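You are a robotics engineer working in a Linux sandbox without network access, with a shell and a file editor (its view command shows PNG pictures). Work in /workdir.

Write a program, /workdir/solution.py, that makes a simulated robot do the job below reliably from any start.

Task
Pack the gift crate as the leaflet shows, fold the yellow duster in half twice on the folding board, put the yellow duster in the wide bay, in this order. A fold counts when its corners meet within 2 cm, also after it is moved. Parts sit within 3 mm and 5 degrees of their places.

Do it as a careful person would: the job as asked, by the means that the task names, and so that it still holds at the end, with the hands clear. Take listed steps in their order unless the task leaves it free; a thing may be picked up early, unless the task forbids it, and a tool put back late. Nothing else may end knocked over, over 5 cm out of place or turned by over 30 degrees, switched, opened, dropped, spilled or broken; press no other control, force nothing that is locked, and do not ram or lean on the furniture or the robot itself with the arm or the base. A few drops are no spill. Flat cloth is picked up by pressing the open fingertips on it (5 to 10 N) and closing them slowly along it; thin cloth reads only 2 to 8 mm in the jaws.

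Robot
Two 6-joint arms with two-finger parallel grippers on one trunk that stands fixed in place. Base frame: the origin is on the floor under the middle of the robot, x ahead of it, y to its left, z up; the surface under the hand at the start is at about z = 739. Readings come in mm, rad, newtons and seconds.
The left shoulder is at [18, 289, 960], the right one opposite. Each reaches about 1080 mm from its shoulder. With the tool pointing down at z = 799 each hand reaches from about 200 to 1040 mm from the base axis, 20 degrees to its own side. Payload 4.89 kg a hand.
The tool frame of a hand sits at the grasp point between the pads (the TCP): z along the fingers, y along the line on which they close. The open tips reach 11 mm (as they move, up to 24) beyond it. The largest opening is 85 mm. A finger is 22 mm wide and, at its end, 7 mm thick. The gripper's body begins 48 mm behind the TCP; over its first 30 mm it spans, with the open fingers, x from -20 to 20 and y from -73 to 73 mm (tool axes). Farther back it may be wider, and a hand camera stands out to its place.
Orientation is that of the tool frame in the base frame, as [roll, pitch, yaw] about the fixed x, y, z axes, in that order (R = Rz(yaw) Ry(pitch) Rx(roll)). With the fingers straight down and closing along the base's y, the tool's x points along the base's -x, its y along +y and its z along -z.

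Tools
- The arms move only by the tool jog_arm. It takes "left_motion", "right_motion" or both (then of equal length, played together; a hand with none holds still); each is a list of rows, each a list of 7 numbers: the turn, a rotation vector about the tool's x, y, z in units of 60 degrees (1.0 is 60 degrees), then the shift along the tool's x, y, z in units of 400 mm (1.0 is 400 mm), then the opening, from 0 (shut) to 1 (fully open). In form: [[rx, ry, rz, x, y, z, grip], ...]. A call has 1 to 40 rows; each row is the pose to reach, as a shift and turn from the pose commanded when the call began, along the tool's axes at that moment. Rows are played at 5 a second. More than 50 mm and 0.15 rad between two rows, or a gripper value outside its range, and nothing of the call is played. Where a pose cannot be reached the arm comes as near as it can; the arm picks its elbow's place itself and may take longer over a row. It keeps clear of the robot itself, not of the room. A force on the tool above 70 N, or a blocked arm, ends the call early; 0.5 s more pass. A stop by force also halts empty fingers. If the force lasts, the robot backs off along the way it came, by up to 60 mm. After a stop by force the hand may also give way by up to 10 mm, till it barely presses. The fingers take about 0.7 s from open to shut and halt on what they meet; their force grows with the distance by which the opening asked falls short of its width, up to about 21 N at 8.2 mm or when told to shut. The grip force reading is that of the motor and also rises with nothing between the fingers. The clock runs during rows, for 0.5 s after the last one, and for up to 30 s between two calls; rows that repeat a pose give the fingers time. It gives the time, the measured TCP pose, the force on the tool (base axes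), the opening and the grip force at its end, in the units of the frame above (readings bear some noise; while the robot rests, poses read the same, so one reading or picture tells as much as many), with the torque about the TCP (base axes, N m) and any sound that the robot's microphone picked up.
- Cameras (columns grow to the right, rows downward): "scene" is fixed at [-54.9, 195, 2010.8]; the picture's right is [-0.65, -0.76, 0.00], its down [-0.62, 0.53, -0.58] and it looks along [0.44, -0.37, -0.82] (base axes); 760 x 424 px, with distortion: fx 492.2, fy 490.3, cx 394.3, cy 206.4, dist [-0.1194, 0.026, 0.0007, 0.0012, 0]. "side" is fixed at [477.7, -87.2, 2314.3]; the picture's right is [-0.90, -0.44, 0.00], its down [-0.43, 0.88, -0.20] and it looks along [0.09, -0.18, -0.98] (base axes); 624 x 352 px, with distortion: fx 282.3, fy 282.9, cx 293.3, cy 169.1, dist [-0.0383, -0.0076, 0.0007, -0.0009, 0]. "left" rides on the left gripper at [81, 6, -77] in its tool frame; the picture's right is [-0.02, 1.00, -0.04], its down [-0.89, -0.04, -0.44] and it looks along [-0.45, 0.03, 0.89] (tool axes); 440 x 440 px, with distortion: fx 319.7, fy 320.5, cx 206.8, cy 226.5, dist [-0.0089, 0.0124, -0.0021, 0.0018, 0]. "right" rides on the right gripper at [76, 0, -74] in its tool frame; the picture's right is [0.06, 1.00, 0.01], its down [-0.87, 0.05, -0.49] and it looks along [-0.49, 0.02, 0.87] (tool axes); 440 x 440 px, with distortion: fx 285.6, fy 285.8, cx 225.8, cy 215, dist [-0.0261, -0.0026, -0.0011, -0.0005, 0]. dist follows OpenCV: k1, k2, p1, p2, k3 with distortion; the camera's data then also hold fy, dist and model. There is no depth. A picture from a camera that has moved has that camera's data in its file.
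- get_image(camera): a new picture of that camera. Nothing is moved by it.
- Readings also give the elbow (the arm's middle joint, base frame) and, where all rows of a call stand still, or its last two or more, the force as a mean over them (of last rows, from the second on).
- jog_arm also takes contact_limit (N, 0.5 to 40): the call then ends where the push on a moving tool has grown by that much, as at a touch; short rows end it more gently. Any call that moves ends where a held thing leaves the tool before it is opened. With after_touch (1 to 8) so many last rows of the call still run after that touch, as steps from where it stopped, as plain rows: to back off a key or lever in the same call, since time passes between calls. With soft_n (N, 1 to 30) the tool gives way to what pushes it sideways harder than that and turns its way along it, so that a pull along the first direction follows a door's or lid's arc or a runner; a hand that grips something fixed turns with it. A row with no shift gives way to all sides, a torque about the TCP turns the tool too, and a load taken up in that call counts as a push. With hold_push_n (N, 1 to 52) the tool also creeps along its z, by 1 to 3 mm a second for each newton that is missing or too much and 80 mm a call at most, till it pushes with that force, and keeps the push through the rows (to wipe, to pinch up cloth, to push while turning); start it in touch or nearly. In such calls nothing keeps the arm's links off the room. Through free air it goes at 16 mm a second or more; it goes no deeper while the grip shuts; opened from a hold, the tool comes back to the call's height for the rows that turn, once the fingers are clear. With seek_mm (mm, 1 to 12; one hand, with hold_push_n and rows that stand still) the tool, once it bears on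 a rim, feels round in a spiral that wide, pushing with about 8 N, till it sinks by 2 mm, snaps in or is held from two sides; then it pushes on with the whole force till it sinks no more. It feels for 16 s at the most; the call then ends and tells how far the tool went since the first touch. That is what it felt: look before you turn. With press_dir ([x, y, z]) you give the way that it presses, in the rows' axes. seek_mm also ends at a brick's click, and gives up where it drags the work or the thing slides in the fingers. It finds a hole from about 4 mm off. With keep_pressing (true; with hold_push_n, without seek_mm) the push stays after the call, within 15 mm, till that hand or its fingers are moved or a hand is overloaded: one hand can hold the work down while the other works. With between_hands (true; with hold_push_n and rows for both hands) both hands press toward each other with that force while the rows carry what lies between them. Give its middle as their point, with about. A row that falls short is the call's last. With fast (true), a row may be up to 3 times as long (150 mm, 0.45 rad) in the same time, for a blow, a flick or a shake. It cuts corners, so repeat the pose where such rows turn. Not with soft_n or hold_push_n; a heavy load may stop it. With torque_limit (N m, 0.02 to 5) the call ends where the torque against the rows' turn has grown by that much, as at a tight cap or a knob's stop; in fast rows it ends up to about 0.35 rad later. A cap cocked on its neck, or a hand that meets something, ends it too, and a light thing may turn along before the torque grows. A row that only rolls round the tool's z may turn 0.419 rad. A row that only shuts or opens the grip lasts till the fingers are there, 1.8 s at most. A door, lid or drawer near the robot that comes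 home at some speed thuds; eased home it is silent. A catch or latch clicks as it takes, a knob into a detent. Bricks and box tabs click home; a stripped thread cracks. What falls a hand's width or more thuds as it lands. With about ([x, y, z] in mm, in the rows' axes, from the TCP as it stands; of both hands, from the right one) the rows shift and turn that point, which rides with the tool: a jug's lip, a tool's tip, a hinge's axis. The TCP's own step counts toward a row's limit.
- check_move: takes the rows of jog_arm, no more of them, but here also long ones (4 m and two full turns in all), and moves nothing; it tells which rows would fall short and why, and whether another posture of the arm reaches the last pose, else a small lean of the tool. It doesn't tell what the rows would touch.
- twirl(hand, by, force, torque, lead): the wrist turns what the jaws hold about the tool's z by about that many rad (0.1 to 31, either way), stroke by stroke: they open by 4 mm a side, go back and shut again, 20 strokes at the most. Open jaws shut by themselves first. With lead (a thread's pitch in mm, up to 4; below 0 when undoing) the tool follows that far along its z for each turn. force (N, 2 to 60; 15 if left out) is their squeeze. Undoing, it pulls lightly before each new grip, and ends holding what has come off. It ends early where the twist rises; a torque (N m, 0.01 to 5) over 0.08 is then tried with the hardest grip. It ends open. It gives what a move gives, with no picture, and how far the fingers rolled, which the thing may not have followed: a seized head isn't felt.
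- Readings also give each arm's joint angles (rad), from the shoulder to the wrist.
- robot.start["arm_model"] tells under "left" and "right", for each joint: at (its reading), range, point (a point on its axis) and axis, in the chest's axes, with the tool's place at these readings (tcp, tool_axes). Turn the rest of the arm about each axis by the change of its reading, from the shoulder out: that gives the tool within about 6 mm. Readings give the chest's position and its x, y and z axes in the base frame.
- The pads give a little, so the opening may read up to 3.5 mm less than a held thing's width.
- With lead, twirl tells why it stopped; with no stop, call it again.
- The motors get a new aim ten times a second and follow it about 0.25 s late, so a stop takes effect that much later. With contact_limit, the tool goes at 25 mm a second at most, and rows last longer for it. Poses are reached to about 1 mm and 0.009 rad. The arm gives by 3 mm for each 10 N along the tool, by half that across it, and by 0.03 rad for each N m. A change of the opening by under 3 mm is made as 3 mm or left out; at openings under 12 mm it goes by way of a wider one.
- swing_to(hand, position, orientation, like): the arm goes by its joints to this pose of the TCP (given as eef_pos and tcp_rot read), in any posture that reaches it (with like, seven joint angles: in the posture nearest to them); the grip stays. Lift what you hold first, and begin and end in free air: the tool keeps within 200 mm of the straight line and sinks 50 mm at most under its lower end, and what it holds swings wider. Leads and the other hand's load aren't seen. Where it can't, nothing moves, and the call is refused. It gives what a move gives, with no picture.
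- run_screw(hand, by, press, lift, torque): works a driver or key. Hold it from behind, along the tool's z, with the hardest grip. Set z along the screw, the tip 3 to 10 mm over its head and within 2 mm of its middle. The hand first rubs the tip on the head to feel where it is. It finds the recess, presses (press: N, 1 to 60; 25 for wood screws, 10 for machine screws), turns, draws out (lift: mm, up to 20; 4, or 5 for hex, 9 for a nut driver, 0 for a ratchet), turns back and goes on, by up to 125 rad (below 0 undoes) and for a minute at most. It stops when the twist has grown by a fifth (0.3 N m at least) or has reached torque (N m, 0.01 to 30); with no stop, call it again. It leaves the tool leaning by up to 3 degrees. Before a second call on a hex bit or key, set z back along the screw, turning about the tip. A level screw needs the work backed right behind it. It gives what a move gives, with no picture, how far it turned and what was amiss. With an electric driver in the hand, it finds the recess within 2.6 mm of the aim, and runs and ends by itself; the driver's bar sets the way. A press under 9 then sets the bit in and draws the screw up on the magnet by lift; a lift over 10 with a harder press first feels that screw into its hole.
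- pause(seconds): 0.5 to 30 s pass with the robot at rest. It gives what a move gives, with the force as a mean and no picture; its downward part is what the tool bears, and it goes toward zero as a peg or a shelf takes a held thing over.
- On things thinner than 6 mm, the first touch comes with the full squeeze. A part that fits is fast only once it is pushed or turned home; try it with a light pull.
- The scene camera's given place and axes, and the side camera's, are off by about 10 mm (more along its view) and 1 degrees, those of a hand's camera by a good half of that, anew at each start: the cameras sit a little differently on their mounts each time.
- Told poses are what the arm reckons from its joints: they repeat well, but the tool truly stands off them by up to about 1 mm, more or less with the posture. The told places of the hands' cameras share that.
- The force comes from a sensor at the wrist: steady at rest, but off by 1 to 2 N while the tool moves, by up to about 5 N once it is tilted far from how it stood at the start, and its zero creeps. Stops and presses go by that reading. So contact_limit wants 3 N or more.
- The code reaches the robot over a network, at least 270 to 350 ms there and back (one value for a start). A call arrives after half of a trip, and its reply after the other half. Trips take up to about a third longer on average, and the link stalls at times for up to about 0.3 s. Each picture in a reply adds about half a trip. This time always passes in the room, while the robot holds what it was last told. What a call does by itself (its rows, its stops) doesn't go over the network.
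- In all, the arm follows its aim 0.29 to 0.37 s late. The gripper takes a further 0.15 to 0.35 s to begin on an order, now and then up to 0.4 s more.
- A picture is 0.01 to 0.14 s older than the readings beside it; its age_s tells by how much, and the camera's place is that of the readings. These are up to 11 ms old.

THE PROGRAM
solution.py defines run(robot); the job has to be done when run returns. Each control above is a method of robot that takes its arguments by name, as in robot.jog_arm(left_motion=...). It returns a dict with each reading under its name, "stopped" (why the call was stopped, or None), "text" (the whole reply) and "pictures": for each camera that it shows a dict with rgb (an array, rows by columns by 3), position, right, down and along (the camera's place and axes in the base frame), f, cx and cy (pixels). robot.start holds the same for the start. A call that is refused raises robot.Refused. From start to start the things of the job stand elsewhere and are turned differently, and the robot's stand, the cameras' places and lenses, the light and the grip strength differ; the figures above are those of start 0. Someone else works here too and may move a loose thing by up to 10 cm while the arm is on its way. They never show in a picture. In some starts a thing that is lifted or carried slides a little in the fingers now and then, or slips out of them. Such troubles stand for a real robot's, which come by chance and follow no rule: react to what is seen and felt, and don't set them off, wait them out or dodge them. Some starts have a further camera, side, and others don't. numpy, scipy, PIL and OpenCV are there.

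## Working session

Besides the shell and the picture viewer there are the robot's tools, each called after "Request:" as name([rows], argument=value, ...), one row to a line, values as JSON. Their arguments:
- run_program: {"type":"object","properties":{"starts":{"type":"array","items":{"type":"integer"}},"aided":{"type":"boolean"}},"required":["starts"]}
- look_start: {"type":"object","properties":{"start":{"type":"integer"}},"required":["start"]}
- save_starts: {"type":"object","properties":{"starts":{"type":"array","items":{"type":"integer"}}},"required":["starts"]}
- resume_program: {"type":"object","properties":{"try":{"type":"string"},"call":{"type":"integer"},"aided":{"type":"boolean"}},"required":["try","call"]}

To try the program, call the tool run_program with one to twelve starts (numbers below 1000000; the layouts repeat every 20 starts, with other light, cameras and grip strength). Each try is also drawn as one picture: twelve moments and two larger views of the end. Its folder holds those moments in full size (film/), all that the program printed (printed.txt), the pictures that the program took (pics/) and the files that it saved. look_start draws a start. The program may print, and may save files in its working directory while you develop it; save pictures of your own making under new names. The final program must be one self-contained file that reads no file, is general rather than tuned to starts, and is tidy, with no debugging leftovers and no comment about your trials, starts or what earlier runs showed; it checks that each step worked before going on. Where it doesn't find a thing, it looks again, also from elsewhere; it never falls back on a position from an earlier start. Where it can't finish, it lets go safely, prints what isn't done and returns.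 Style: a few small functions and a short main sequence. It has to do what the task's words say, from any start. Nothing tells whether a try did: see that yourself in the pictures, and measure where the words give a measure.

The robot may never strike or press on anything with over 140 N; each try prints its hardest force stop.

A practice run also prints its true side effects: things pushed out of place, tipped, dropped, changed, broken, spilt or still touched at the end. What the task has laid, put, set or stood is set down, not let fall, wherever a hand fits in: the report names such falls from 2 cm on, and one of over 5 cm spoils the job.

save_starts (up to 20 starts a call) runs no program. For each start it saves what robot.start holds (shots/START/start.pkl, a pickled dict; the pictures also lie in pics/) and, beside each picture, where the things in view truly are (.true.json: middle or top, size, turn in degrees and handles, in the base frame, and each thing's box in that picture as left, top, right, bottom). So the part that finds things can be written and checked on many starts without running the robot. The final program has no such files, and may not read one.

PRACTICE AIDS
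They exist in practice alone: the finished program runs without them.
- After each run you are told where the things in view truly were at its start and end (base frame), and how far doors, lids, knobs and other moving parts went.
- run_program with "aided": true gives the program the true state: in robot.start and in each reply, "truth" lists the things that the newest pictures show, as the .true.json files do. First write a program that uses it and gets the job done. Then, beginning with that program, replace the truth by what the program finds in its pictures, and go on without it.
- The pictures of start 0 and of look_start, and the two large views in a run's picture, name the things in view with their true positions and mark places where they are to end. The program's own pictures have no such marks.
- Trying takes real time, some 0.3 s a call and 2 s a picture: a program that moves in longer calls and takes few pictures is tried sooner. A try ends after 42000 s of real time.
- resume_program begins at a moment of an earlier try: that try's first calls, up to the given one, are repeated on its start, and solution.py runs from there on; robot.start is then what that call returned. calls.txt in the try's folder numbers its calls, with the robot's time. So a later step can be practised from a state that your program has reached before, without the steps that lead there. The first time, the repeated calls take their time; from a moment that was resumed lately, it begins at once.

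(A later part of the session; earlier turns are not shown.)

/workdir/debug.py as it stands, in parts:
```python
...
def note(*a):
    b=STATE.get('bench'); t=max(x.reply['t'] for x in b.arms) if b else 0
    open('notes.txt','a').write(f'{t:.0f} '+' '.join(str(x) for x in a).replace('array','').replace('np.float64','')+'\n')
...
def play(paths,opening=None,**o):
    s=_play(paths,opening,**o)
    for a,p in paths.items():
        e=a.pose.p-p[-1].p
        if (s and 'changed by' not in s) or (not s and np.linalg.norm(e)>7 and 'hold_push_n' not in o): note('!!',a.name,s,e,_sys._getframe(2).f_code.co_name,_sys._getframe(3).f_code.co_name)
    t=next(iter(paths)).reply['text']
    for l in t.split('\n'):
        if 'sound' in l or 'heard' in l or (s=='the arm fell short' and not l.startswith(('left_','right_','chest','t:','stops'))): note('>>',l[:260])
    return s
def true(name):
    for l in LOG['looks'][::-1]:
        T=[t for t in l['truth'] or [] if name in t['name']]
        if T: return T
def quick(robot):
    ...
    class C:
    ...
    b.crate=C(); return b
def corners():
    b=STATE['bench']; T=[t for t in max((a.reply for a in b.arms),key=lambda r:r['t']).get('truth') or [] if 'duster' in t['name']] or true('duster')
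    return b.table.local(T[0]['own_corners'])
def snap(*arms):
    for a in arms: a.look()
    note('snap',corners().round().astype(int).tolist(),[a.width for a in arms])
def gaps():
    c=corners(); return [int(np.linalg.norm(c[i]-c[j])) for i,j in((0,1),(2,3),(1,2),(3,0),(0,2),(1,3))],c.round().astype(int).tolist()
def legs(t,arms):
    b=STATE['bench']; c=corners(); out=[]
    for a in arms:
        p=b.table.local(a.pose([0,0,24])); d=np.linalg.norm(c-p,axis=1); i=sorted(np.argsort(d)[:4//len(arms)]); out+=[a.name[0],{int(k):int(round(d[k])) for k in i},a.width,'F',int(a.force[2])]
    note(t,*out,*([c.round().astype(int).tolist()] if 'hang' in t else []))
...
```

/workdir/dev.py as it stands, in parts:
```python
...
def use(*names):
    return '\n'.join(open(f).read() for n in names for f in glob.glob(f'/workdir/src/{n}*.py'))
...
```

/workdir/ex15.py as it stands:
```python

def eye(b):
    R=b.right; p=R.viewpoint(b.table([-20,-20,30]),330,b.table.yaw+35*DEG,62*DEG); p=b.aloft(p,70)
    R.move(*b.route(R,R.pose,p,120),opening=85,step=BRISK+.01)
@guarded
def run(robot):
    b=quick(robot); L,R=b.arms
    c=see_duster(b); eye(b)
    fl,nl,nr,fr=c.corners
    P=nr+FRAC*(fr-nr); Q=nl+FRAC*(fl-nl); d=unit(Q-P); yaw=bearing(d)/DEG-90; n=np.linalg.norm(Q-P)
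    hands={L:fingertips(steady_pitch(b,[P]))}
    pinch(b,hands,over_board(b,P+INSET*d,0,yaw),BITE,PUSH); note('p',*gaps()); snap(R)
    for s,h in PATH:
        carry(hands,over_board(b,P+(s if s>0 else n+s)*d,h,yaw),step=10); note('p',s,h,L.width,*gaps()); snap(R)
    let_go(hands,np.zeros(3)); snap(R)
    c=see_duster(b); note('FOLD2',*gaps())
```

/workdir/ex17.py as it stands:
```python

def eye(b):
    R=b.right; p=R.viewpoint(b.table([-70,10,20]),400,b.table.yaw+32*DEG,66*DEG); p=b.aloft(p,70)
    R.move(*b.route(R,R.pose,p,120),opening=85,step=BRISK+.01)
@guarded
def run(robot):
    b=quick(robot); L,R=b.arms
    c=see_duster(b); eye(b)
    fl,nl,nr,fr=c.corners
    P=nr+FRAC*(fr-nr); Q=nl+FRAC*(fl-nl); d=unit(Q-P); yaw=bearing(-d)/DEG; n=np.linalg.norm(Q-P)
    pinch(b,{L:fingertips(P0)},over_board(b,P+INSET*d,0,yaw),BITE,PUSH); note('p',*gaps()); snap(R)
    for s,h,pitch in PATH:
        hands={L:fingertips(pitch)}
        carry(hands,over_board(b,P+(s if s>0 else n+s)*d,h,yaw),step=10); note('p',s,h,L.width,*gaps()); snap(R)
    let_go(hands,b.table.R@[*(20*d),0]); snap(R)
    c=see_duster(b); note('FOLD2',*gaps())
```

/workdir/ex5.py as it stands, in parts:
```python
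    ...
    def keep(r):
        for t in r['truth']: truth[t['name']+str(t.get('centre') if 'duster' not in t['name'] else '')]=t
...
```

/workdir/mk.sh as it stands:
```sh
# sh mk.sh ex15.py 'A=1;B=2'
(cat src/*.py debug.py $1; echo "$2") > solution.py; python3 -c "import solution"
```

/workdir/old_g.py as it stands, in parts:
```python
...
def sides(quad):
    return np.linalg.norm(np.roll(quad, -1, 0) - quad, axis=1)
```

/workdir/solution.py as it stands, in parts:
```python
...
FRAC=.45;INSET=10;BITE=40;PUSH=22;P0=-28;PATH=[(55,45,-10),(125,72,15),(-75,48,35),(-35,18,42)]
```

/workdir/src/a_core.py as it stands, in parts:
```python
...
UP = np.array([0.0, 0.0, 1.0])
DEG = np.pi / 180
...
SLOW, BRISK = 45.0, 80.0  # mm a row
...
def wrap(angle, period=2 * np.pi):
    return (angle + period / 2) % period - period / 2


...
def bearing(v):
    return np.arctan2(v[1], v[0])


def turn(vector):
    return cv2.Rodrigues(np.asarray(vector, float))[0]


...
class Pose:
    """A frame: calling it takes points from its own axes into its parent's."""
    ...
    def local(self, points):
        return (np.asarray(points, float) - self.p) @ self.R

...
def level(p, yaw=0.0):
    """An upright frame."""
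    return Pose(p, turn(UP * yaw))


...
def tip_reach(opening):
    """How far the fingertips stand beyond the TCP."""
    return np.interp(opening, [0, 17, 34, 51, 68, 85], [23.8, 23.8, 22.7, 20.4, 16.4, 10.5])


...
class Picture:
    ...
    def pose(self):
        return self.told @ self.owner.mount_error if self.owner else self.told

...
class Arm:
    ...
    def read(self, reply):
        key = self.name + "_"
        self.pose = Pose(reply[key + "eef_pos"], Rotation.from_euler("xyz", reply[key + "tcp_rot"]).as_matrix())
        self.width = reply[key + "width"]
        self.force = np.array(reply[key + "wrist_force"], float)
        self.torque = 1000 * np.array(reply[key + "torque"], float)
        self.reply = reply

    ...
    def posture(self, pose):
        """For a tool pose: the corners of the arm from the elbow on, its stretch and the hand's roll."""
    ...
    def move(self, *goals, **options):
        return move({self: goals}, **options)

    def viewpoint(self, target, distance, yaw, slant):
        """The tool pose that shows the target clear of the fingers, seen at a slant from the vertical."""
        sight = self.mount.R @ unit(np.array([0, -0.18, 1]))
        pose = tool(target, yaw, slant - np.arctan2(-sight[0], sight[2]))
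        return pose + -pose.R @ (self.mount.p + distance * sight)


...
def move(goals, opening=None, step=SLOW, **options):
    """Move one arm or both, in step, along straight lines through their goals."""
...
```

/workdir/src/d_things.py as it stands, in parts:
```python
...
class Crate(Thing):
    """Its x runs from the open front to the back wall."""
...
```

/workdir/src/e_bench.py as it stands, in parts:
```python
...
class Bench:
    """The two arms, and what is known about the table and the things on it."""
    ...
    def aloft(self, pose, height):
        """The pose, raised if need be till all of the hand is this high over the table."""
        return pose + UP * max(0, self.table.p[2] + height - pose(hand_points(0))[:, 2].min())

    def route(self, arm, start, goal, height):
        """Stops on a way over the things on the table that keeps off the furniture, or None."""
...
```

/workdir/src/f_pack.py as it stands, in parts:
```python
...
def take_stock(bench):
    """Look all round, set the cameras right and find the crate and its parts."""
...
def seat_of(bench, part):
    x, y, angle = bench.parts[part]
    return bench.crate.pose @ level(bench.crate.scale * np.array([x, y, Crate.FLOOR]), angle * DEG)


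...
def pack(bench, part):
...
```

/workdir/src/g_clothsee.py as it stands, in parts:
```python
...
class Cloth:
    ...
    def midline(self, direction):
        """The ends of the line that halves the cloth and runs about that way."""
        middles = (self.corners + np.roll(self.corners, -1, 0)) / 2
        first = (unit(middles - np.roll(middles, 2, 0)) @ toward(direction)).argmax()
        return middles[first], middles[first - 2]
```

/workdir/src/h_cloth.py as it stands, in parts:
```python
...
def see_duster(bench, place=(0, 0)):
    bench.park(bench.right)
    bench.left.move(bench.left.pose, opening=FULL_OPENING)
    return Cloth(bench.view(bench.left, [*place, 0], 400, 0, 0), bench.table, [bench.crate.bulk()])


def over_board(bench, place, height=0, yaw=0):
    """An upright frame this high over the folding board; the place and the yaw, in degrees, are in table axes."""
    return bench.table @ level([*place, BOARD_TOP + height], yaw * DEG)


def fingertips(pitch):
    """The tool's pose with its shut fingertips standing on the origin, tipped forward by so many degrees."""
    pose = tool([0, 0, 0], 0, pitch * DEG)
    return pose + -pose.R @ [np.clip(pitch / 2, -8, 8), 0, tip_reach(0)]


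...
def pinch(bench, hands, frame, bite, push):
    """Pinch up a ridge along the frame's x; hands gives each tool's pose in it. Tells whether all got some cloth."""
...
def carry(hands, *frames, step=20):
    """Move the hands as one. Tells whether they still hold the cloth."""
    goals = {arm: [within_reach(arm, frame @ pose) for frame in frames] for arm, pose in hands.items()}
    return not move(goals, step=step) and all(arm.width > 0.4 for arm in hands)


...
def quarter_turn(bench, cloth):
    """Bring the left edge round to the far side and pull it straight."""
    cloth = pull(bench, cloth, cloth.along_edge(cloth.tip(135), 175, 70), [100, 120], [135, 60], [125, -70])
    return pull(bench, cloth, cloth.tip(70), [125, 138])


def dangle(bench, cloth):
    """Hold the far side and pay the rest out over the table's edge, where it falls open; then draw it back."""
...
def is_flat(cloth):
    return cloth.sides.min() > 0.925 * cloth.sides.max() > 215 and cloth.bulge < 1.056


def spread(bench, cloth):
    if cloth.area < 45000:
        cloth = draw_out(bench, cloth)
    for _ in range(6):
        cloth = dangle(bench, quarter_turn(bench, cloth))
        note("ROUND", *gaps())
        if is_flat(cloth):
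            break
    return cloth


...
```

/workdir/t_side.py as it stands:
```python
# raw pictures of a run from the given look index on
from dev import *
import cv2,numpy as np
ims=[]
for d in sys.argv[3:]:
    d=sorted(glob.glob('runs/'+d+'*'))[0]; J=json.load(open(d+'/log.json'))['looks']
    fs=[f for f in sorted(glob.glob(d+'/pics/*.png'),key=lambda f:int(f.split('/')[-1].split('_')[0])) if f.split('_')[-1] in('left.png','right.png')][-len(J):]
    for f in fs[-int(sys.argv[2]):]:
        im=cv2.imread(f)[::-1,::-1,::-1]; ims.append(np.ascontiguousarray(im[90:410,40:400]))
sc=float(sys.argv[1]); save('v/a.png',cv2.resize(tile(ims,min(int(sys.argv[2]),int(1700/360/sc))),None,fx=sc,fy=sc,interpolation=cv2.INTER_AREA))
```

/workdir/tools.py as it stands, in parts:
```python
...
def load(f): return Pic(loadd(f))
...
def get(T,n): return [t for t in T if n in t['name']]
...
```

View /workdir/v/a.png

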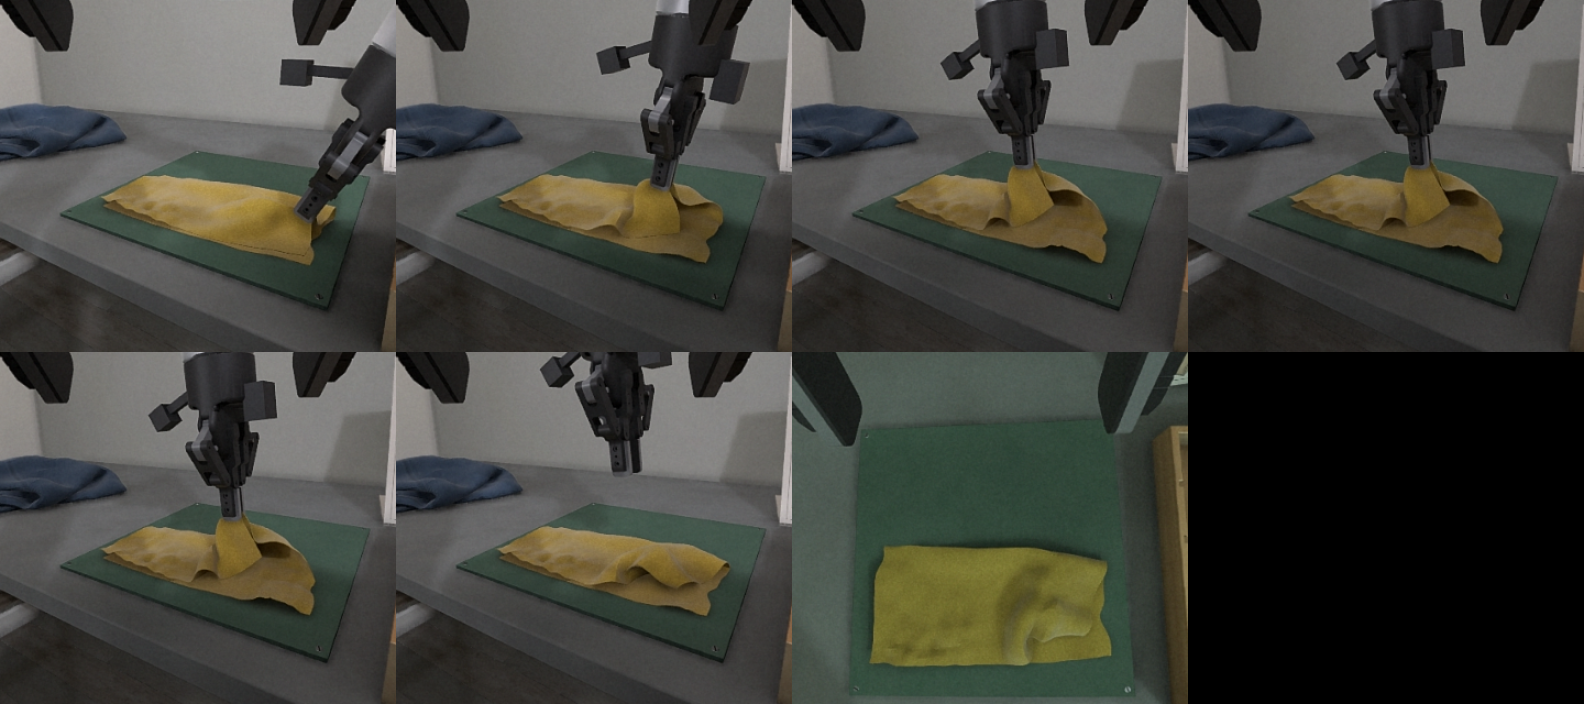

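```bash
cd /workdir && sed -n 78,92p runs/043_start13/calls.txt | cut -c1-200; sed -i 's/b.table(\[-70,10,20\]),400,b.table.yaw+32\*DEG,66\*DEG/b.table([-70,10,20]),480,b.table.yaw+22*DEG,68*DEG/' ex17.py
python3 - <<'E'
s=open('/workdir/debug.py').read()
s=s.replace("or (s=='the arm fell short' and not l.startswith(('left_','right_','chest','t:','stops')))","or 'out of reach' in l")
s=s.replace("note('>>',l[:260])","note('>>',l.replace('out of reach, approached as far as the arm can','OOR')[:200])")
open('/workdir/debug.py','w').write(s)
E
sh mk.sh ex17.py 'FRAC=.45;INSET=10;BITE=40;PUSH=22;P0=-28;PATH=[(55,45,-10),(125,72,15),(-75,48,35),(-35,18,42)]'
```

```text
78 167.0 s jog_arm
79 170.4 s jog_arm
80 172.3 s jog_arm
81 173.8 s jog_arm
82 175.2 s jog_arm
83 176.5 s jog_arm
84 177.8 s jog_arm
85 179.1 s jog_arm
86 180.4 s jog_arm
87 181.8 s jog_arm
88 183.1 s jog_arm
89 187.6 s jog_arm
90 189.1 s jog_arm
91 189.4 s get_image
92 191.7 s jog_arm
```

Request:
resume_program(try="039_start13", call=72, aided=true)

```text
start 13: the program ran to its end; ended at 214 s after 29 calls; force stops 0; side effects: none; picture: runs/044_start13/film.png
truly, at the start (base frame, mm): long pale divider middle [829.0, 63.0, 772.0], turned -77.0 degrees; short dark divider middle [761.0, 48.0, 772.0], turned -77.0 degrees; long pale divider middle [727.0, 40.0, 772.0], turned 103.0 degrees; short dark divider middle [795.0, 56.0, 772.0], turned -77.0 degrees; name board middle [863.0, 71.0, 772.0], turned 103.0 degrees; feed bottle middle [584.0, -3.0, 792.0], turned 75.0 degrees; twine spool middle [658.0, -40.0, 780.0], turned 153.0 degrees; oil bottle middle [597.0, -100.0, 792.0], turned 27.0 degrees; seedling pot middle [533.0, -33.0, 779.0], turned -76.0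 degrees; wax jar middle [559.0, 80.0, 779.0], turned -110.0 degrees; seedling pot middle [660.0, 96.0, 779.0], turned 20.0 degrees; yellow duster middle [571.0, 527.0, 769.0], its own corners [[622.0, 634.0, 770.0], [665.0, 566.0, 757.0], [501.0, 420.0, 753.0], [473.0, 575.0, 753.0]], 37% lying open; wide bay top [562.0, 227.0, 753.0], turned -79.0 degrees; gift crate middle [621.0, 238.0, 771.0], turned -79.0 degrees
truly, at the end (base frame, mm): long pale divider middle [829.0, 63.0, 772.0], turned -77.0 degrees; short dark divider middle [761.0, 48.0, 772.0], turned -77.0 degrees; long pale divider middle [727.0, 40.0, 772.0], turned 103.0 degrees; short dark divider middle [795.0, 56.0, 772.0], turned -77.0 degrees; name board middle [863.0, 71.0, 772.0], turned 103.0 degrees; feed bottle middle [584.0, -3.0, 792.0], turned 75.0 degrees; twine spool middle [658.0, -40.0, 780.0], turned 153.0 degrees; oil bottle middle [597.0, -100.0, 792.0], turned 27.0 degrees; seedling pot middle [533.0, -33.0, 779.0], turned -76.0 degrees; wax jar middle [559.0, 80.0, 779.0], turned -110.0 degrees; seedling pot middle [660.0, 96.0, 779.0], turned 20.0 degrees; yellow duster middle [501.0, 558.0, 760.0], its own corners [[474.0, 451.0, 758.0], [471.0, 566.0, 771.0], [430.0, 627.0, 753.0], [431.0, 618.0, 753.0]], 30% lying open; folding board top [583.0, 531.0, 752.0], turned -77.0 degrees; wide bay top [562.0, 227.0, 753.0], turned -79.0 degrees; gift crate middle [621.0, 238.0, 771.0], turned -79.0 degrees
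```

```bash
cd /workdir && cut -c1-170 runs/044*/notes.txt | grep -v snap; python3 t_side.py 1.1 7 044
```

```text
162   see 0.52 [135. 272.] 1.064 -1 [129 267 125 254]
166 !! right stopped in row 11 (left hand): the arm was blocked (arm near the other arm); the commanded pose is now the measured one [  33.16 -232.3    27.76] move eye
166 >> right hand OOR: row 11 (row 11: the arm would meet the other arm; short by 57.0 mm and 0.07 rad)
175 !! left None [ 1.28 -0.14  7.04] press pinch
177   load 1 [19. -3.]
177 pressed l {0: 60, 1: 58, 2: 257, 3: 251} 42.5 F 19
185 shut l {0: 47, 1: 44, 2: 244, 3: 239} 4.8 F 23
187 !! left None [-2.7   0.   -8.86] insist pinch
187 pinched [2.0]
187 p [6, 5, 248, 244, 249, 243] [[-101, -128, 20], [-104, -128, 26], [-130, 119, 7], [-129, 114, 6]]
190 p 55 45 2.0 [51, 5, 215, 256, 261, 210] [[-103, -141, 10], [-89, -92, 14], [-130, 119, 7], [-129, 114, 6]]
193 p 125 72 2.0 [104, 6, 178, 258, 264, 172] [[-105, -143, 11], [-90, -48, 52], [-129, 120, 7], [-129, 114, 6]]
196 p -75 48 2.0 [111, 6, 125, 198, 205, 119] [[-140, -85, 6], [-91, 8, 46], [-129, 120, 7], [-129, 114, 6]]
198 p -35 18 2.0 [120, 9, 80, 172, 181, 73] [[-125, -53, 11], [-93, 60, 32], [-127, 128, 6], [-129, 119, 6]]
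213   see 0.3 [145. 199.] 1.078 -8 [130 173 161 103]
213 FOLD2 [115, 9, 75, 172, 181, 68] [[-124, -53, 11], [-101, 59, 24], [-127, 128, 6], [-129, 119, 6]]
```

View /workdir/v/a.png

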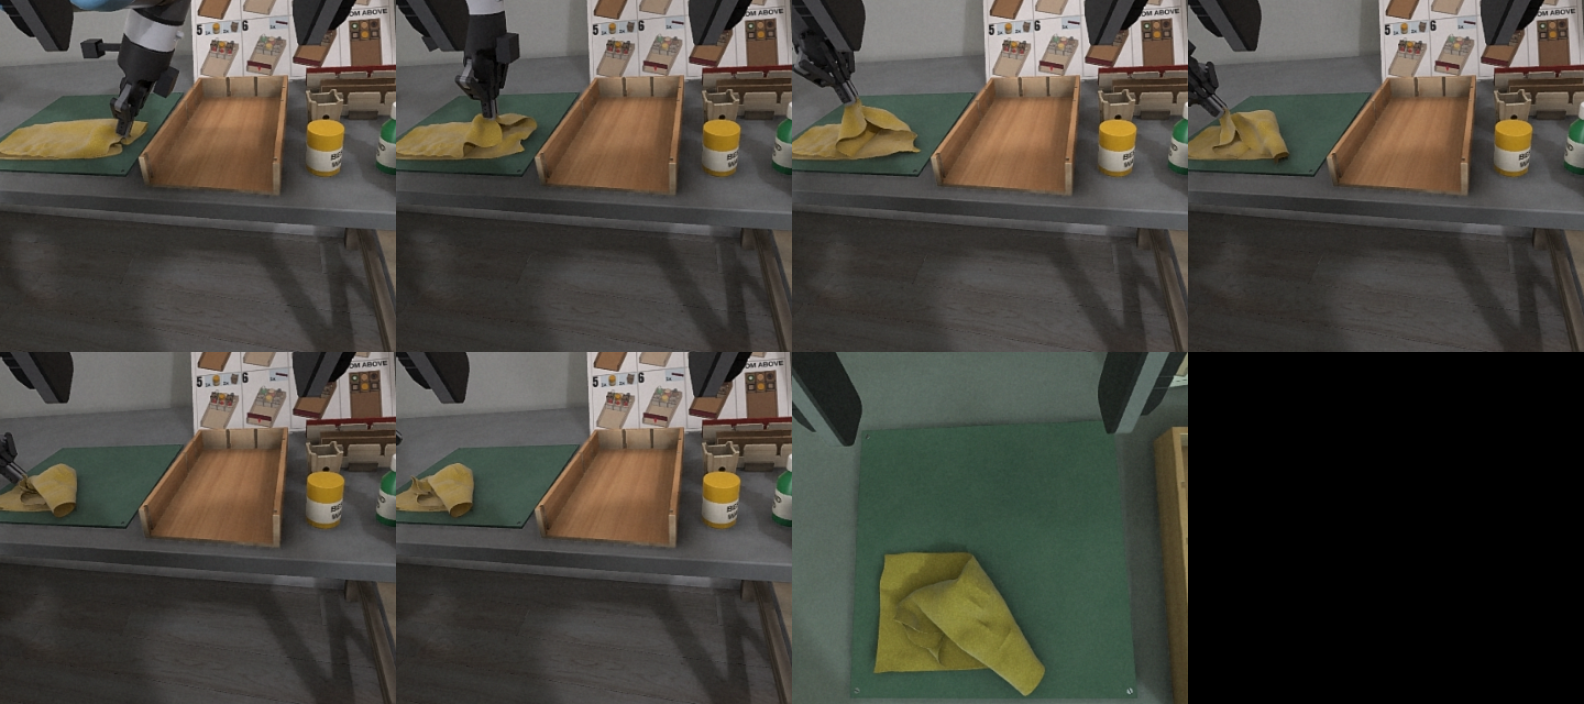

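```bash
cd /workdir
cat > t_bases.py <<'E'
from dev import *
import pickle
exec(use('a_'))
out={}
for s in range(20):
    st=pickle.load(open(f'shots/{s}/start.pkl','rb'))
    T=[t for f in glob.glob(f'shots/{s}/pics/*.true.json') for t in (lambda j:j if isinstance(j,list) else j.get('things',[]))(json.load(open(f)))]
    B=[t for t in T if 'folding' in t['name']]; C=[t for t in T if 'gift crate' in t['name']]; W=[t for t in T if 'wide bay' in t['name']]
    if not B: print(s,'no board',{t['name'] for t in T}); continue
    if s==0: print(B[0])
    p=np.array(B[0].get('top') or B[0]['centre'],float); table=level(p-[0,0,5],wrap(B[0]['yaw']+90,90)*DEG)
    d=st['pictures']['left']; out[round(d['f'],1),round(d['cx'],1)]=(s,[*table.p,table.yaw])
    print(s,round(table.yaw/DEG),[table.local(np.add(st['chest position'],st['arm_model'][n]['point'][0])).round() for n in('left','right')],W and table.local(W[0].get('top') or W[0]['centre']).round(),C and (round(wrap(C[0]['yaw']+90-table.yaw/DEG,90)),round(C[0]['size'][0]/176,2)))
pickle.dump(out,open('cal/tables.pkl','wb'))
E
python3 t_bases.py
```

```text
{'name': 'folding board', 'top': [682.0, 247.0, 744.0], 'size': [320.0, 320.0], 'yaw': -96.0}
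0 -6 [array([-637.,  107.,  221.]), array([-549., -728.,  221.])] [ -74. -277.    5.] (-11, 1.0)
1 -6 [array([-643.,  179.,  228.]), array([-556., -657.,  228.])] [ -67. -272.    6.] (0, 1.05)
2 13 [array([-413.,   -3.,  220.]), array([-602., -822.,  220.])] [ -56. -269.    6.] (-6, 0.97)
3 6 [array([-429.,   59.,  216.]), array([-517., -776.,  216.])] [ -66. -262.    5.] (-10, 0.95)
4 -5 [array([-556.,  123.,  226.]), array([-483., -714.,  226.])] [ -72. -278.    6.] (-13, 1.03)
5 10 [array([-500.,   43.,  226.]), array([-646., -785.,  226.])] [ -81. -271.    6.] (0, 1.06)
6 -8 [array([-609.,  155.,  214.]), array([-492., -677.,  214.])] [ -71. -306.    6.] (-1, 1.1)
7 -12 [array([-685.,  134.,  219.]), array([-510., -688.,  219.])] [ -73. -267.    6.] (-1, 1.03)
8 14 [array([-460.,   58.,  218.]), array([-663., -757.,  218.])] [ -62. -273.    6.] (-6, 1.1)
9 14 [array([-498.,   71.,  225.]), array([-701., -744.,  225.])] [ -59. -264.    6.] (3, 1.0)
10 no board {'name board', 'short dark divider', 'seedling pot', 'feed bottle', 'wide bay', 'oil bottle', 'twine spool', 'wax jar', 'yellow duster', 'wooden pot', 'long pale divider', 'leaflet', 'gift crate'}
11 -13 [array([-589.,  157.,  228.]), array([-400., -662.,  228.])] [ -61. -266.    6.] (-3, 1.08)
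12 8 [array([-517.,   36.,  223.]), array([-634., -795.,  223.])] [ -82. -283.    5.] (-8, 1.02)
13 no board {'name board', 'short dark divider', 'seedling pot', 'feed bottle', 'wide bay', 'oil bottle', 'twine spool', 'wax jar', 'yellow duster', 'long pale divider', 'gift crate'}
14 6 [array([-533.,   50.,  210.]), array([-621., -786.,  210.])] [ -71. -290.    6.] (-6, 1.06)
15 -5 [array([-593.,  152.,  215.]), array([-519., -685.,  215.])] [ -78. -289.    6.] (3, 1.04)
16 -7 [array([-550.,  196.,  229.]), array([-448., -638.,  229.])] [ -88. -295.    6.] (-4, 1.03)
17 -3 [array([-612.,  206.,  215.]), array([-568., -633.,  215.])] [ -81. -296.    6.] (-9, 0.99)
18 12 [array([-478.,  110.,  215.]), array([-652., -712.,  215.])] [ -57. -298.    6.] (10, 1.1)
19 -1 [array([-622.,  169.,  229.]), array([-608., -671.,  229.])] [ -85. -274.    5.] (-8, 1.02)
```

```bash
cd /workdir && cat > t_edge.py <<'E'
from dev import *
import pickle
exec(use('a_','b_','c_','g_','h_'))
T=pickle.load(open('cal/tables.pkl','rb'))
for k,q in pickle.load(open('cal/quick.pkl','rb')).items(): T[k]=(q['s'],q['table'])
pickle.dump(T,open('cal/tables.pkl','wb'))
def jaw(b,place,height,roll,w,cam,lean):
    # cam=+1: camera on the left; lean>0: wrist on the left
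    return over_board(b,place,height,0)@Pose([0,0,0],turn([0,-roll*DEG,0]))@level([w/2,0,0],-cam*90*DEG)@fingertips(cam*lean)@Pose([0,0,tip_reach(0)-tip_reach(w)])
B=[]
for s,t in sorted(T.values(),key=lambda v:v[0]):
    class Rb: start=pickle.load(open(f'shots/{s}/start.pkl','rb'))
    class b: table=level(t[:3],t[3]); left=Arm(Rb,'left'); right=Arm(Rb,'right')
    B.append(b)
if __name__=='__main__':
  print(B[10].table.local(B[10].left.base).round(),B[13].table.local(B[13].left.base).round())
  for name in('left','right'):
   for y in(-85,0,85):
    for cam in(1,-1):
      for lean in(-45,-30,0,30,45):
        line=''
        for b in B:
            a=getattr(b,name); ok='.'
            for i,(x,h,r,w) in enumerate(((-236,25,45,75),(-226,-45,45,75),(-201,-3,45,0),(-100,78,-10,0),(10,14,-35,0))):
                p=jaw(b,[x,y],h,r,w,cam,lean); c,st,ro=a.posture(p); rad=np.hypot(*(c[5]-a.base)[:2])
                if rad<175: ok='s';break
                if not 160<st<805: ok='r';break
                if abs(ro)>2.95: ok='w';break
            line+=ok
        if line.count('.')>4: print(name,y,cam,lean,line,sep='\t')
E
python3 t_edge.py
```

```text
[-536.   45.  223.] [-534.    9.  213.]
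left	-85	1	-45	.rr....r............
left	-85	1	-30	..rr...rr....r......
left	-85	1	0	..ss.s..srr.rsr...r.
left	-85	1	30	..ssrs..sss.sssrr.s.
left	-85	1	45	..ssrs..ssrrrrrrr.s.
left	-85	-1	-45	.rrw...r........w.w.
left	-85	-1	-30	..rr...rr....r......
left	-85	-1	0	..ss.s..srr.rsr...r.
left	-85	-1	30	..ssrs..sss.sssrr.s.
left	-85	-1	45	..ssrs..ssrrrrrrr.s.
left	0	1	-45	..rr.r..r...........
left	0	1	-30	..sr.r..rrr.rrr...r.
left	0	1	0	..ssrs..sssrsssrr.s.
left	0	-1	-45	..rr.r..r...........
left	0	-1	-30	..sr.r..rrr.rrr...r.
left	0	-1	0	..ssrs..sssrsssrr.s.
left	85	1	-45	..ss.r..rr..rrr...r.
left	85	1	-30	..ssrs..ssr.ssr...r.
left	85	1	45	w..rr.w.rr.r...rrrr.
left	85	-1	-45	..ss.r..rr..rrr...r.
left	85	-1	-30	..ssrs..ssr.ssr...r.
left	85	-1	45	...rr...rr.r...rrrr.
right	-85	1	-45	.....r..rr..rr......
right	-85	1	-30	..r..r..rr..rrr...r.
right	-85	-1	-45	.....r..rr..rr......
right	-85	-1	-30	..r..r..rr..rrr...r.
right	0	1	-45	..r..r..rr..rrr...r.
right	0	1	-30	r.rr.r..rr..rrr...rr
right	0	-1	-45	..r..r..rr..rrr...r.
right	0	-1	-30	r.rr.r..rr..rrr...rr
right	85	1	-45	r.rr.r..rr..rrr...rr
right	85	-1	-45	r.rr.r..rr..rrr...rr
```

```bash
cd /workdir
cat > ex18.py <<'E'

def eye(b):
    R=b.right; p=R.viewpoint(b.table([30,10,40]),400,b.table.yaw+32*DEG,66*DEG); p=b.aloft(p,70)
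    R.move(*b.route(R,R.pose,p,120),opening=85,step=BRISK+.01)
@guarded
def run(robot):
    b=quick(robot); L,R=b.arms
    c=see_duster(b); eye(b)
    far,near=c.midline(0); m=near+FRAC*(far-near); yaw=bearing(far-near)/DEG
    hands={L:fingertips(P0)}
    pinch(b,hands,over_board(b,m,0,yaw),BITE,PUSH); note('p',*gaps()); snap(R)
    for y,h,roll in PATH:
        carry(hands,over_board(b,m+[0,y],h,0)@Pose([0,0,0],turn([-roll*DEG,0,0])),step=12); legs('p',hands); note('p',y,h,L.width,*gaps()); snap(R)
    L.move(L.pose,opening=18); L.move(L.pose@Pose([0,0,-40]),step=6); L.move(L.pose+40*UP); snap(R)
    c=see_duster(b); note('FOLD2',*gaps())
E
sh mk.sh ex18.py 'FRAC=.42;BITE=80;PUSH=20;P0=0;PATH=[(0,60,0),(0,125,0),(-70,125,45),(0,70,45),(60,35,45),(100,16,45)]'
```

```text
(no output)
```

Request:
resume_program(try="039_start13", call=82, aided=true)

```text
start 13: the program ran to its end; ended at 238 s after 34 calls; force stops 0; side effects: none; picture: runs/045_start13/film.png
truly, at the start (base frame, mm): long pale divider middle [829.0, 63.0, 772.0], turned -77.0 degrees; short dark divider middle [761.0, 48.0, 772.0], turned -77.0 degrees; long pale divider middle [727.0, 40.0, 772.0], turned 103.0 degrees; short dark divider middle [795.0, 56.0, 772.0], turned -77.0 degrees; name board middle [863.0, 71.0, 772.0], turned 103.0 degrees; feed bottle middle [584.0, -3.0, 792.0], turned 75.0 degrees; twine spool middle [658.0, -40.0, 780.0], turned 153.0 degrees; oil bottle middle [597.0, -100.0, 792.0], turned 27.0 degrees; seedling pot middle [533.0, -33.0, 779.0], turned -76.0 degrees; wax jar middle [559.0, 80.0, 779.0], turned -110.0 degrees; seedling pot middle [660.0, 96.0, 779.0], turned 20.0 degrees; yellow duster middle [571.0, 527.0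, 769.0], its own corners [[622.0, 634.0, 770.0], [665.0, 566.0, 757.0], [501.0, 420.0, 753.0], [473.0, 575.0, 753.0]], 37% lying open; wide bay top [562.0, 227.0, 753.0], turned -79.0 degrees; gift crate middle [621.0, 238.0, 771.0], turned -79.0 degrees
truly, at the end (base frame, mm): long pale divider middle [829.0, 63.0, 772.0], turned -77.0 degrees; short dark divider middle [761.0, 48.0, 772.0], turned -77.0 degrees; long pale divider middle [727.0, 40.0, 772.0], turned 103.0 degrees; short dark divider middle [795.0, 56.0, 772.0], turned -77.0 degrees; name board middle [863.0, 71.0, 772.0], turned 103.0 degrees; feed bottle middle [584.0, -3.0, 792.0], turned 75.0 degrees; twine spool middle [658.0, -40.0, 780.0], turned 153.0 degrees; oil bottle middle [597.0, -100.0, 792.0], turned 27.0 degrees; seedling pot middle [533.0, -33.0, 779.0], turned -76.0 degrees; wax jar middle [559.0, 80.0, 779.0], turned -110.0 degrees; seedling pot middle [660.0, 96.0, 779.0], turned 20.0 degrees; yellow duster middle [608.0, 601.0, 759.0], its own corners [[583.0, 509.0, 753.0], [573.0, 527.0, 754.0], [523.0, 564.0, 754.0], [566.0, 529.0, 754.0]], 30% lying open; folding board top [583.0, 531.0, 752.0], turned -77.0 degrees; wide bay top [562.0, 227.0, 753.0], turned -79.0 degrees; gift crate middle [621.0, 238.0, 771.0], turned -79.0 degrees
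```

```bash
cd /workdir && cut -c1-170 runs/045*/notes.txt | grep -v snap; python3 t_side.py 0.93 9 045
```

```text
182   see 0.5 [138. 266.] 1.073 3 [127 262 128 244]
198   load 2 [18. -0.]
198 pressed l {0: 142, 1: 137, 2: 144, 3: 139} 83.2 F 18
206 shut l {0: 117, 1: 103, 2: 113, 3: 112} 6.4 F 18
209 !! left None [-1.2  0.4 -8.5] insist pinch
209 pinched [2.4]
209 p [17, 27, 159, 198, 176, 181] [[-18, -109, 6], [-20, -92, 7], [-41, 66, 6], [-27, 89, 6]]
211 p l {0: 112, 1: 100, 2: 91, 3: 101} 2.4 F 0
211 p 0 60 2.4 [18, 42, 78, 135, 96, 117] [[-14, -83, 6], [-16, -65, 6], [-37, 10, 11], [-27, 51, 6]]
214 p l {0: 127, 1: 107, 2: 99, 3: 112} 2.4 F 0
214 p 0 125 2.4 [20, 68, 71, 19, 86, 7] [[-8, -14, 12], [-7, -12, 32], [-52, 8, 84], [-14, -13, 31]]
216 p l {0: 125, 1: 103, 2: 102, 3: 113} 2.4 F -1
216 p -70 125 2.4 [25, 48, 52, 18, 66, 13] [[-7, -82, 12], [-4, -88, 36], [-43, -71, 66], [-14, -83, 29]]
219 p l {0: 114, 1: 101, 2: 105, 3: 96} 2.4 F 0
219 p 0 70 2.4 [20, 57, 76, 40, 95, 20] [[-9, -82, 6], [-10, -61, 7], [-51, 3, 16], [-18, -43, 7]]
222 p l {0: 121, 1: 104, 2: 98, 3: 100} 2.4 F 0
222 p 60 35 2.4 [20, 60, 72, 31, 92, 12] [[-6, -50, 6], [-10, -30, 7], [-51, 30, 7], [-17, -20, 6]]
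224 p l {0: 126, 1: 106, 2: 101, 3: 109} 2.4 F 0
224 p 100 16 2.4 [22, 54, 60, 26, 80, 8] [[-6, -20, 6], [-10, 2, 7], [-51, 47, 6], [-18, 3, 7]]
238   see 0.3 [167. 150.] 1.239 7 [125 143 126 130]
238 FOLD2 [20, 55, 62, 26, 81, 7] [[-5, -21, 6], [-11, -2, 7], [-51, 46, 7], [-17, 2, 7]]
```

View /workdir/v/a.png

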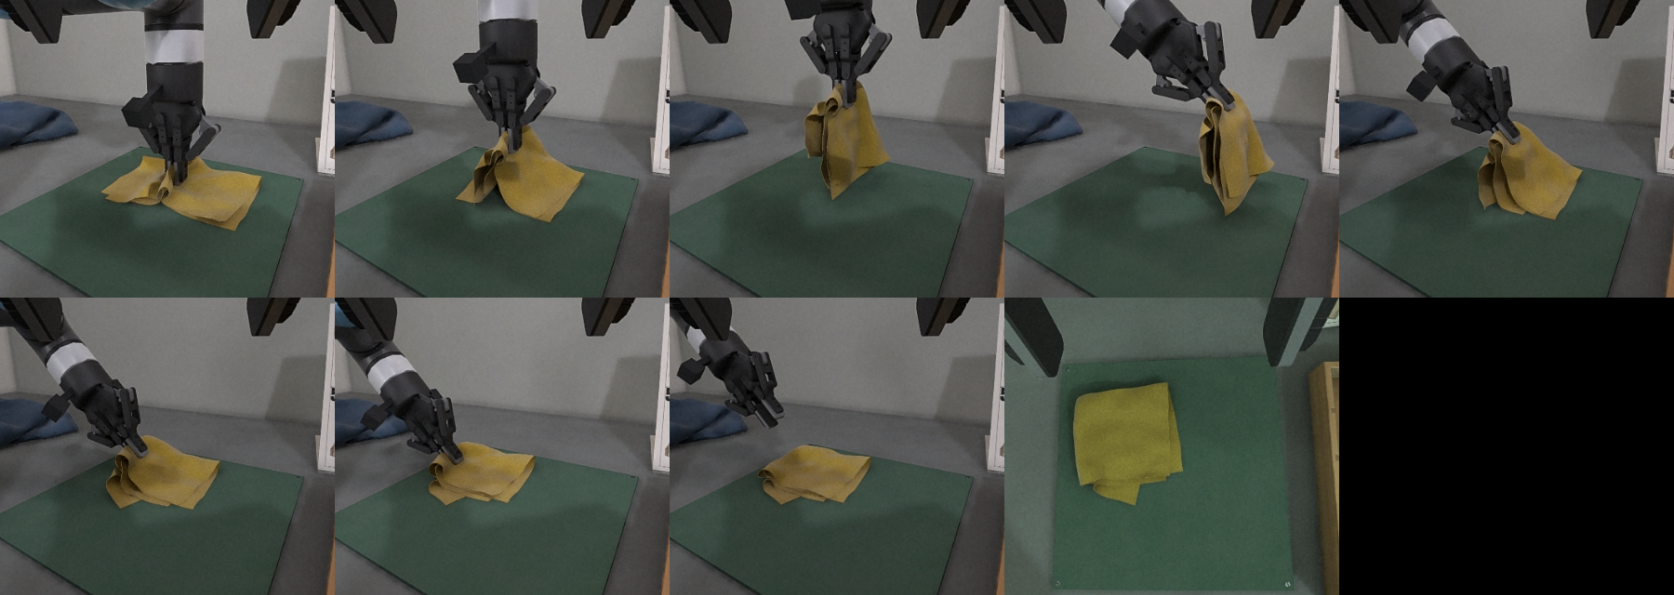

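```bash
cd /workdir
python3 - <<'E'
s=open('/workdir/src/h_cloth.py').read()
s=s.replace("return cloth.sides.min() > 0.925 * cloth.sides.max() > 215 and cloth.bulge < 1.056","return cloth.sides.min() > 0.92 * cloth.sides.max() > 215 and cloth.bulge < 1.065")
s=s.replace("""    for _ in range(6):
        cloth = dangle(bench, quarter_turn(bench, cloth))
""","""    for turned in (True, False, True, False, True, True, False):
        cloth = dangle(bench, quarter_turn(bench, cloth) if turned else cloth)
""")
open('/workdir/src/h_cloth.py','w').write(s)
s=open('/workdir/debug.py').read()
s=s.replace("def corners():",'''def keep(b):
    import pickle
    p=b.left.picture
    pickle.dump({'key':(round(p.focal[0],1),round(p.centre[0],1)),'start':{k:(v if k!='pictures' else {n:v[n] for n in('left','right')}) for k,v in b.robot.start.items()},'table':[*b.table.p,b.table.yaw],
      'arms':{a.name:(a.mount_error.p,a.mount_error.R,a.grey) for a in b.arms},'crate':(b.crate.pose.p,b.crate.pose.R,b.crate.scale)},open('state.pkl','wb'))
def again(robot):
    import pickle,glob
    d=robot.get_image(camera='left')['pictures']['left']
    q=next(q for q in (pickle.load(open(f,'rb')) for f in sorted(glob.glob('/workdir/runs/*/state.pkl'))[::-1]) if q['key']==(round(d['f'],1),round(d['cx'],1)))
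    class Rb:
        start=q['start']
        def __getattr__(s,n): return getattr(robot,n)
    b=Bench(Rb()); r=robot.pause(seconds=.5); b.table=level(q['table'][:3],q['table'][3])
    for a in b.arms: a.read(r); a.opening=min(a.width,85)*(a.width>6); a.mount_error=Pose(*q['arms'][a.name][:2]); a.grey=q['arms'][a.name][2]
    b.crate=Crate(); b.crate.pose=Pose(*q['crate'][:2]); b.crate.scale=q['crate'][2]
    for p in b.parts: p.scale=b.crate.scale; p.pose=seat_of(b,p); b.packed.append(p)
    return b
def corners():''')
open('/workdir/debug.py','w').write(s)
E
cat ex11.py; cat > ex19.py <<'E'

@guarded
def run(robot):
    b=Bench(robot); take_stock(b); keep(b)
    for p in b.parts:
        try: pack(b,p)
        except Failed as e: note('FAILED',e)
    keep(b); note('PACKED')
    c=spread(b,see_duster(b)); note('FLAT',is_flat(c))
E
sh mk.sh ex19.py ''; cat psum.py
```

```text
@guarded
def run(robot):
    b=Bench(robot); take_stock(b); note('SWAY',1,b.crate.scale,err(b.crate))
    for part in b.parts: pack(b,part)
    note('PACKED')
# compact summary of packing runs: per part  ARMpitch|max in-hand error|down|true seat error ; plus all unusual lines
import sys,re,glob,numpy as np
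num=lambda s:[float(x) for x in re.findall(r'-?\d+\.?\d*',s[s.rindex('('):])] if '(' in s else [0]*5
for d in sorted(glob.glob(f'runs/{sys.argv[1]}*')):
    out=[]; odd=[]; cs=[]; ps=[]; name=''
    for l in open(d+'/notes.txt'):
        w=l.split()
        if len(w)<2 or not w[0].isdigit(): odd.append(l.strip()[:110]); continue
        k=w[1]
        if k=='PACKED': out.append('t='+w[0]); break
        if k=='PLAN': name=w[2]; out.append(' '+w[2][:2]+w[-2][0].upper())
        elif k=='down' and len(w)==3:
            if float(w[2])>4: out.append('~%d,'%float(w[2]))
        elif k in('grip','held','down'):
            e=num(l)
            if k=='down' and (np.linalg.norm(e[:3])>4 or e[4]>2 or abs(float(w[2]))>3) or (k=='grip' and w[2]!='None'): odd.append(name+': '+l.strip()[:110])
        elif k=='SET': e=num(l); out.append('%.1f'%np.linalg.norm(e[:2])+('/z%d'%e[2] if abs(e[2])>3 else '')+('/y%d'%e[3] if abs(e[3])>2 else '')+('/t%d'%e[4] if e[4]>1 else ''))
        elif k=='home': out.append('h%s'%w[2])
        elif k=='crate': cs.append(float(w[2]))
        elif k=='confirm':
            ps.append(float(w[2]))
            if float(w[2])<.33 or np.linalg.norm(num(l)[:2])>2.3: odd.append(name+': '+l.strip())
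        elif k=='spot':
            ps.append(float(w[-1]))
            if out: odd.append(l.strip())
        elif k not in('slots','SWAY'): odd.append(l.strip()[:330 if k=="CRASH" else 120])
    print(d[5:],''.join(out),'| min crate %.2f part %.2f'%(min(cs+[1]),min(ps+[1])))
    for o in odd[:int(sys.argv[2]) if len(sys.argv)>2 else 14]: print('     ',o)
```

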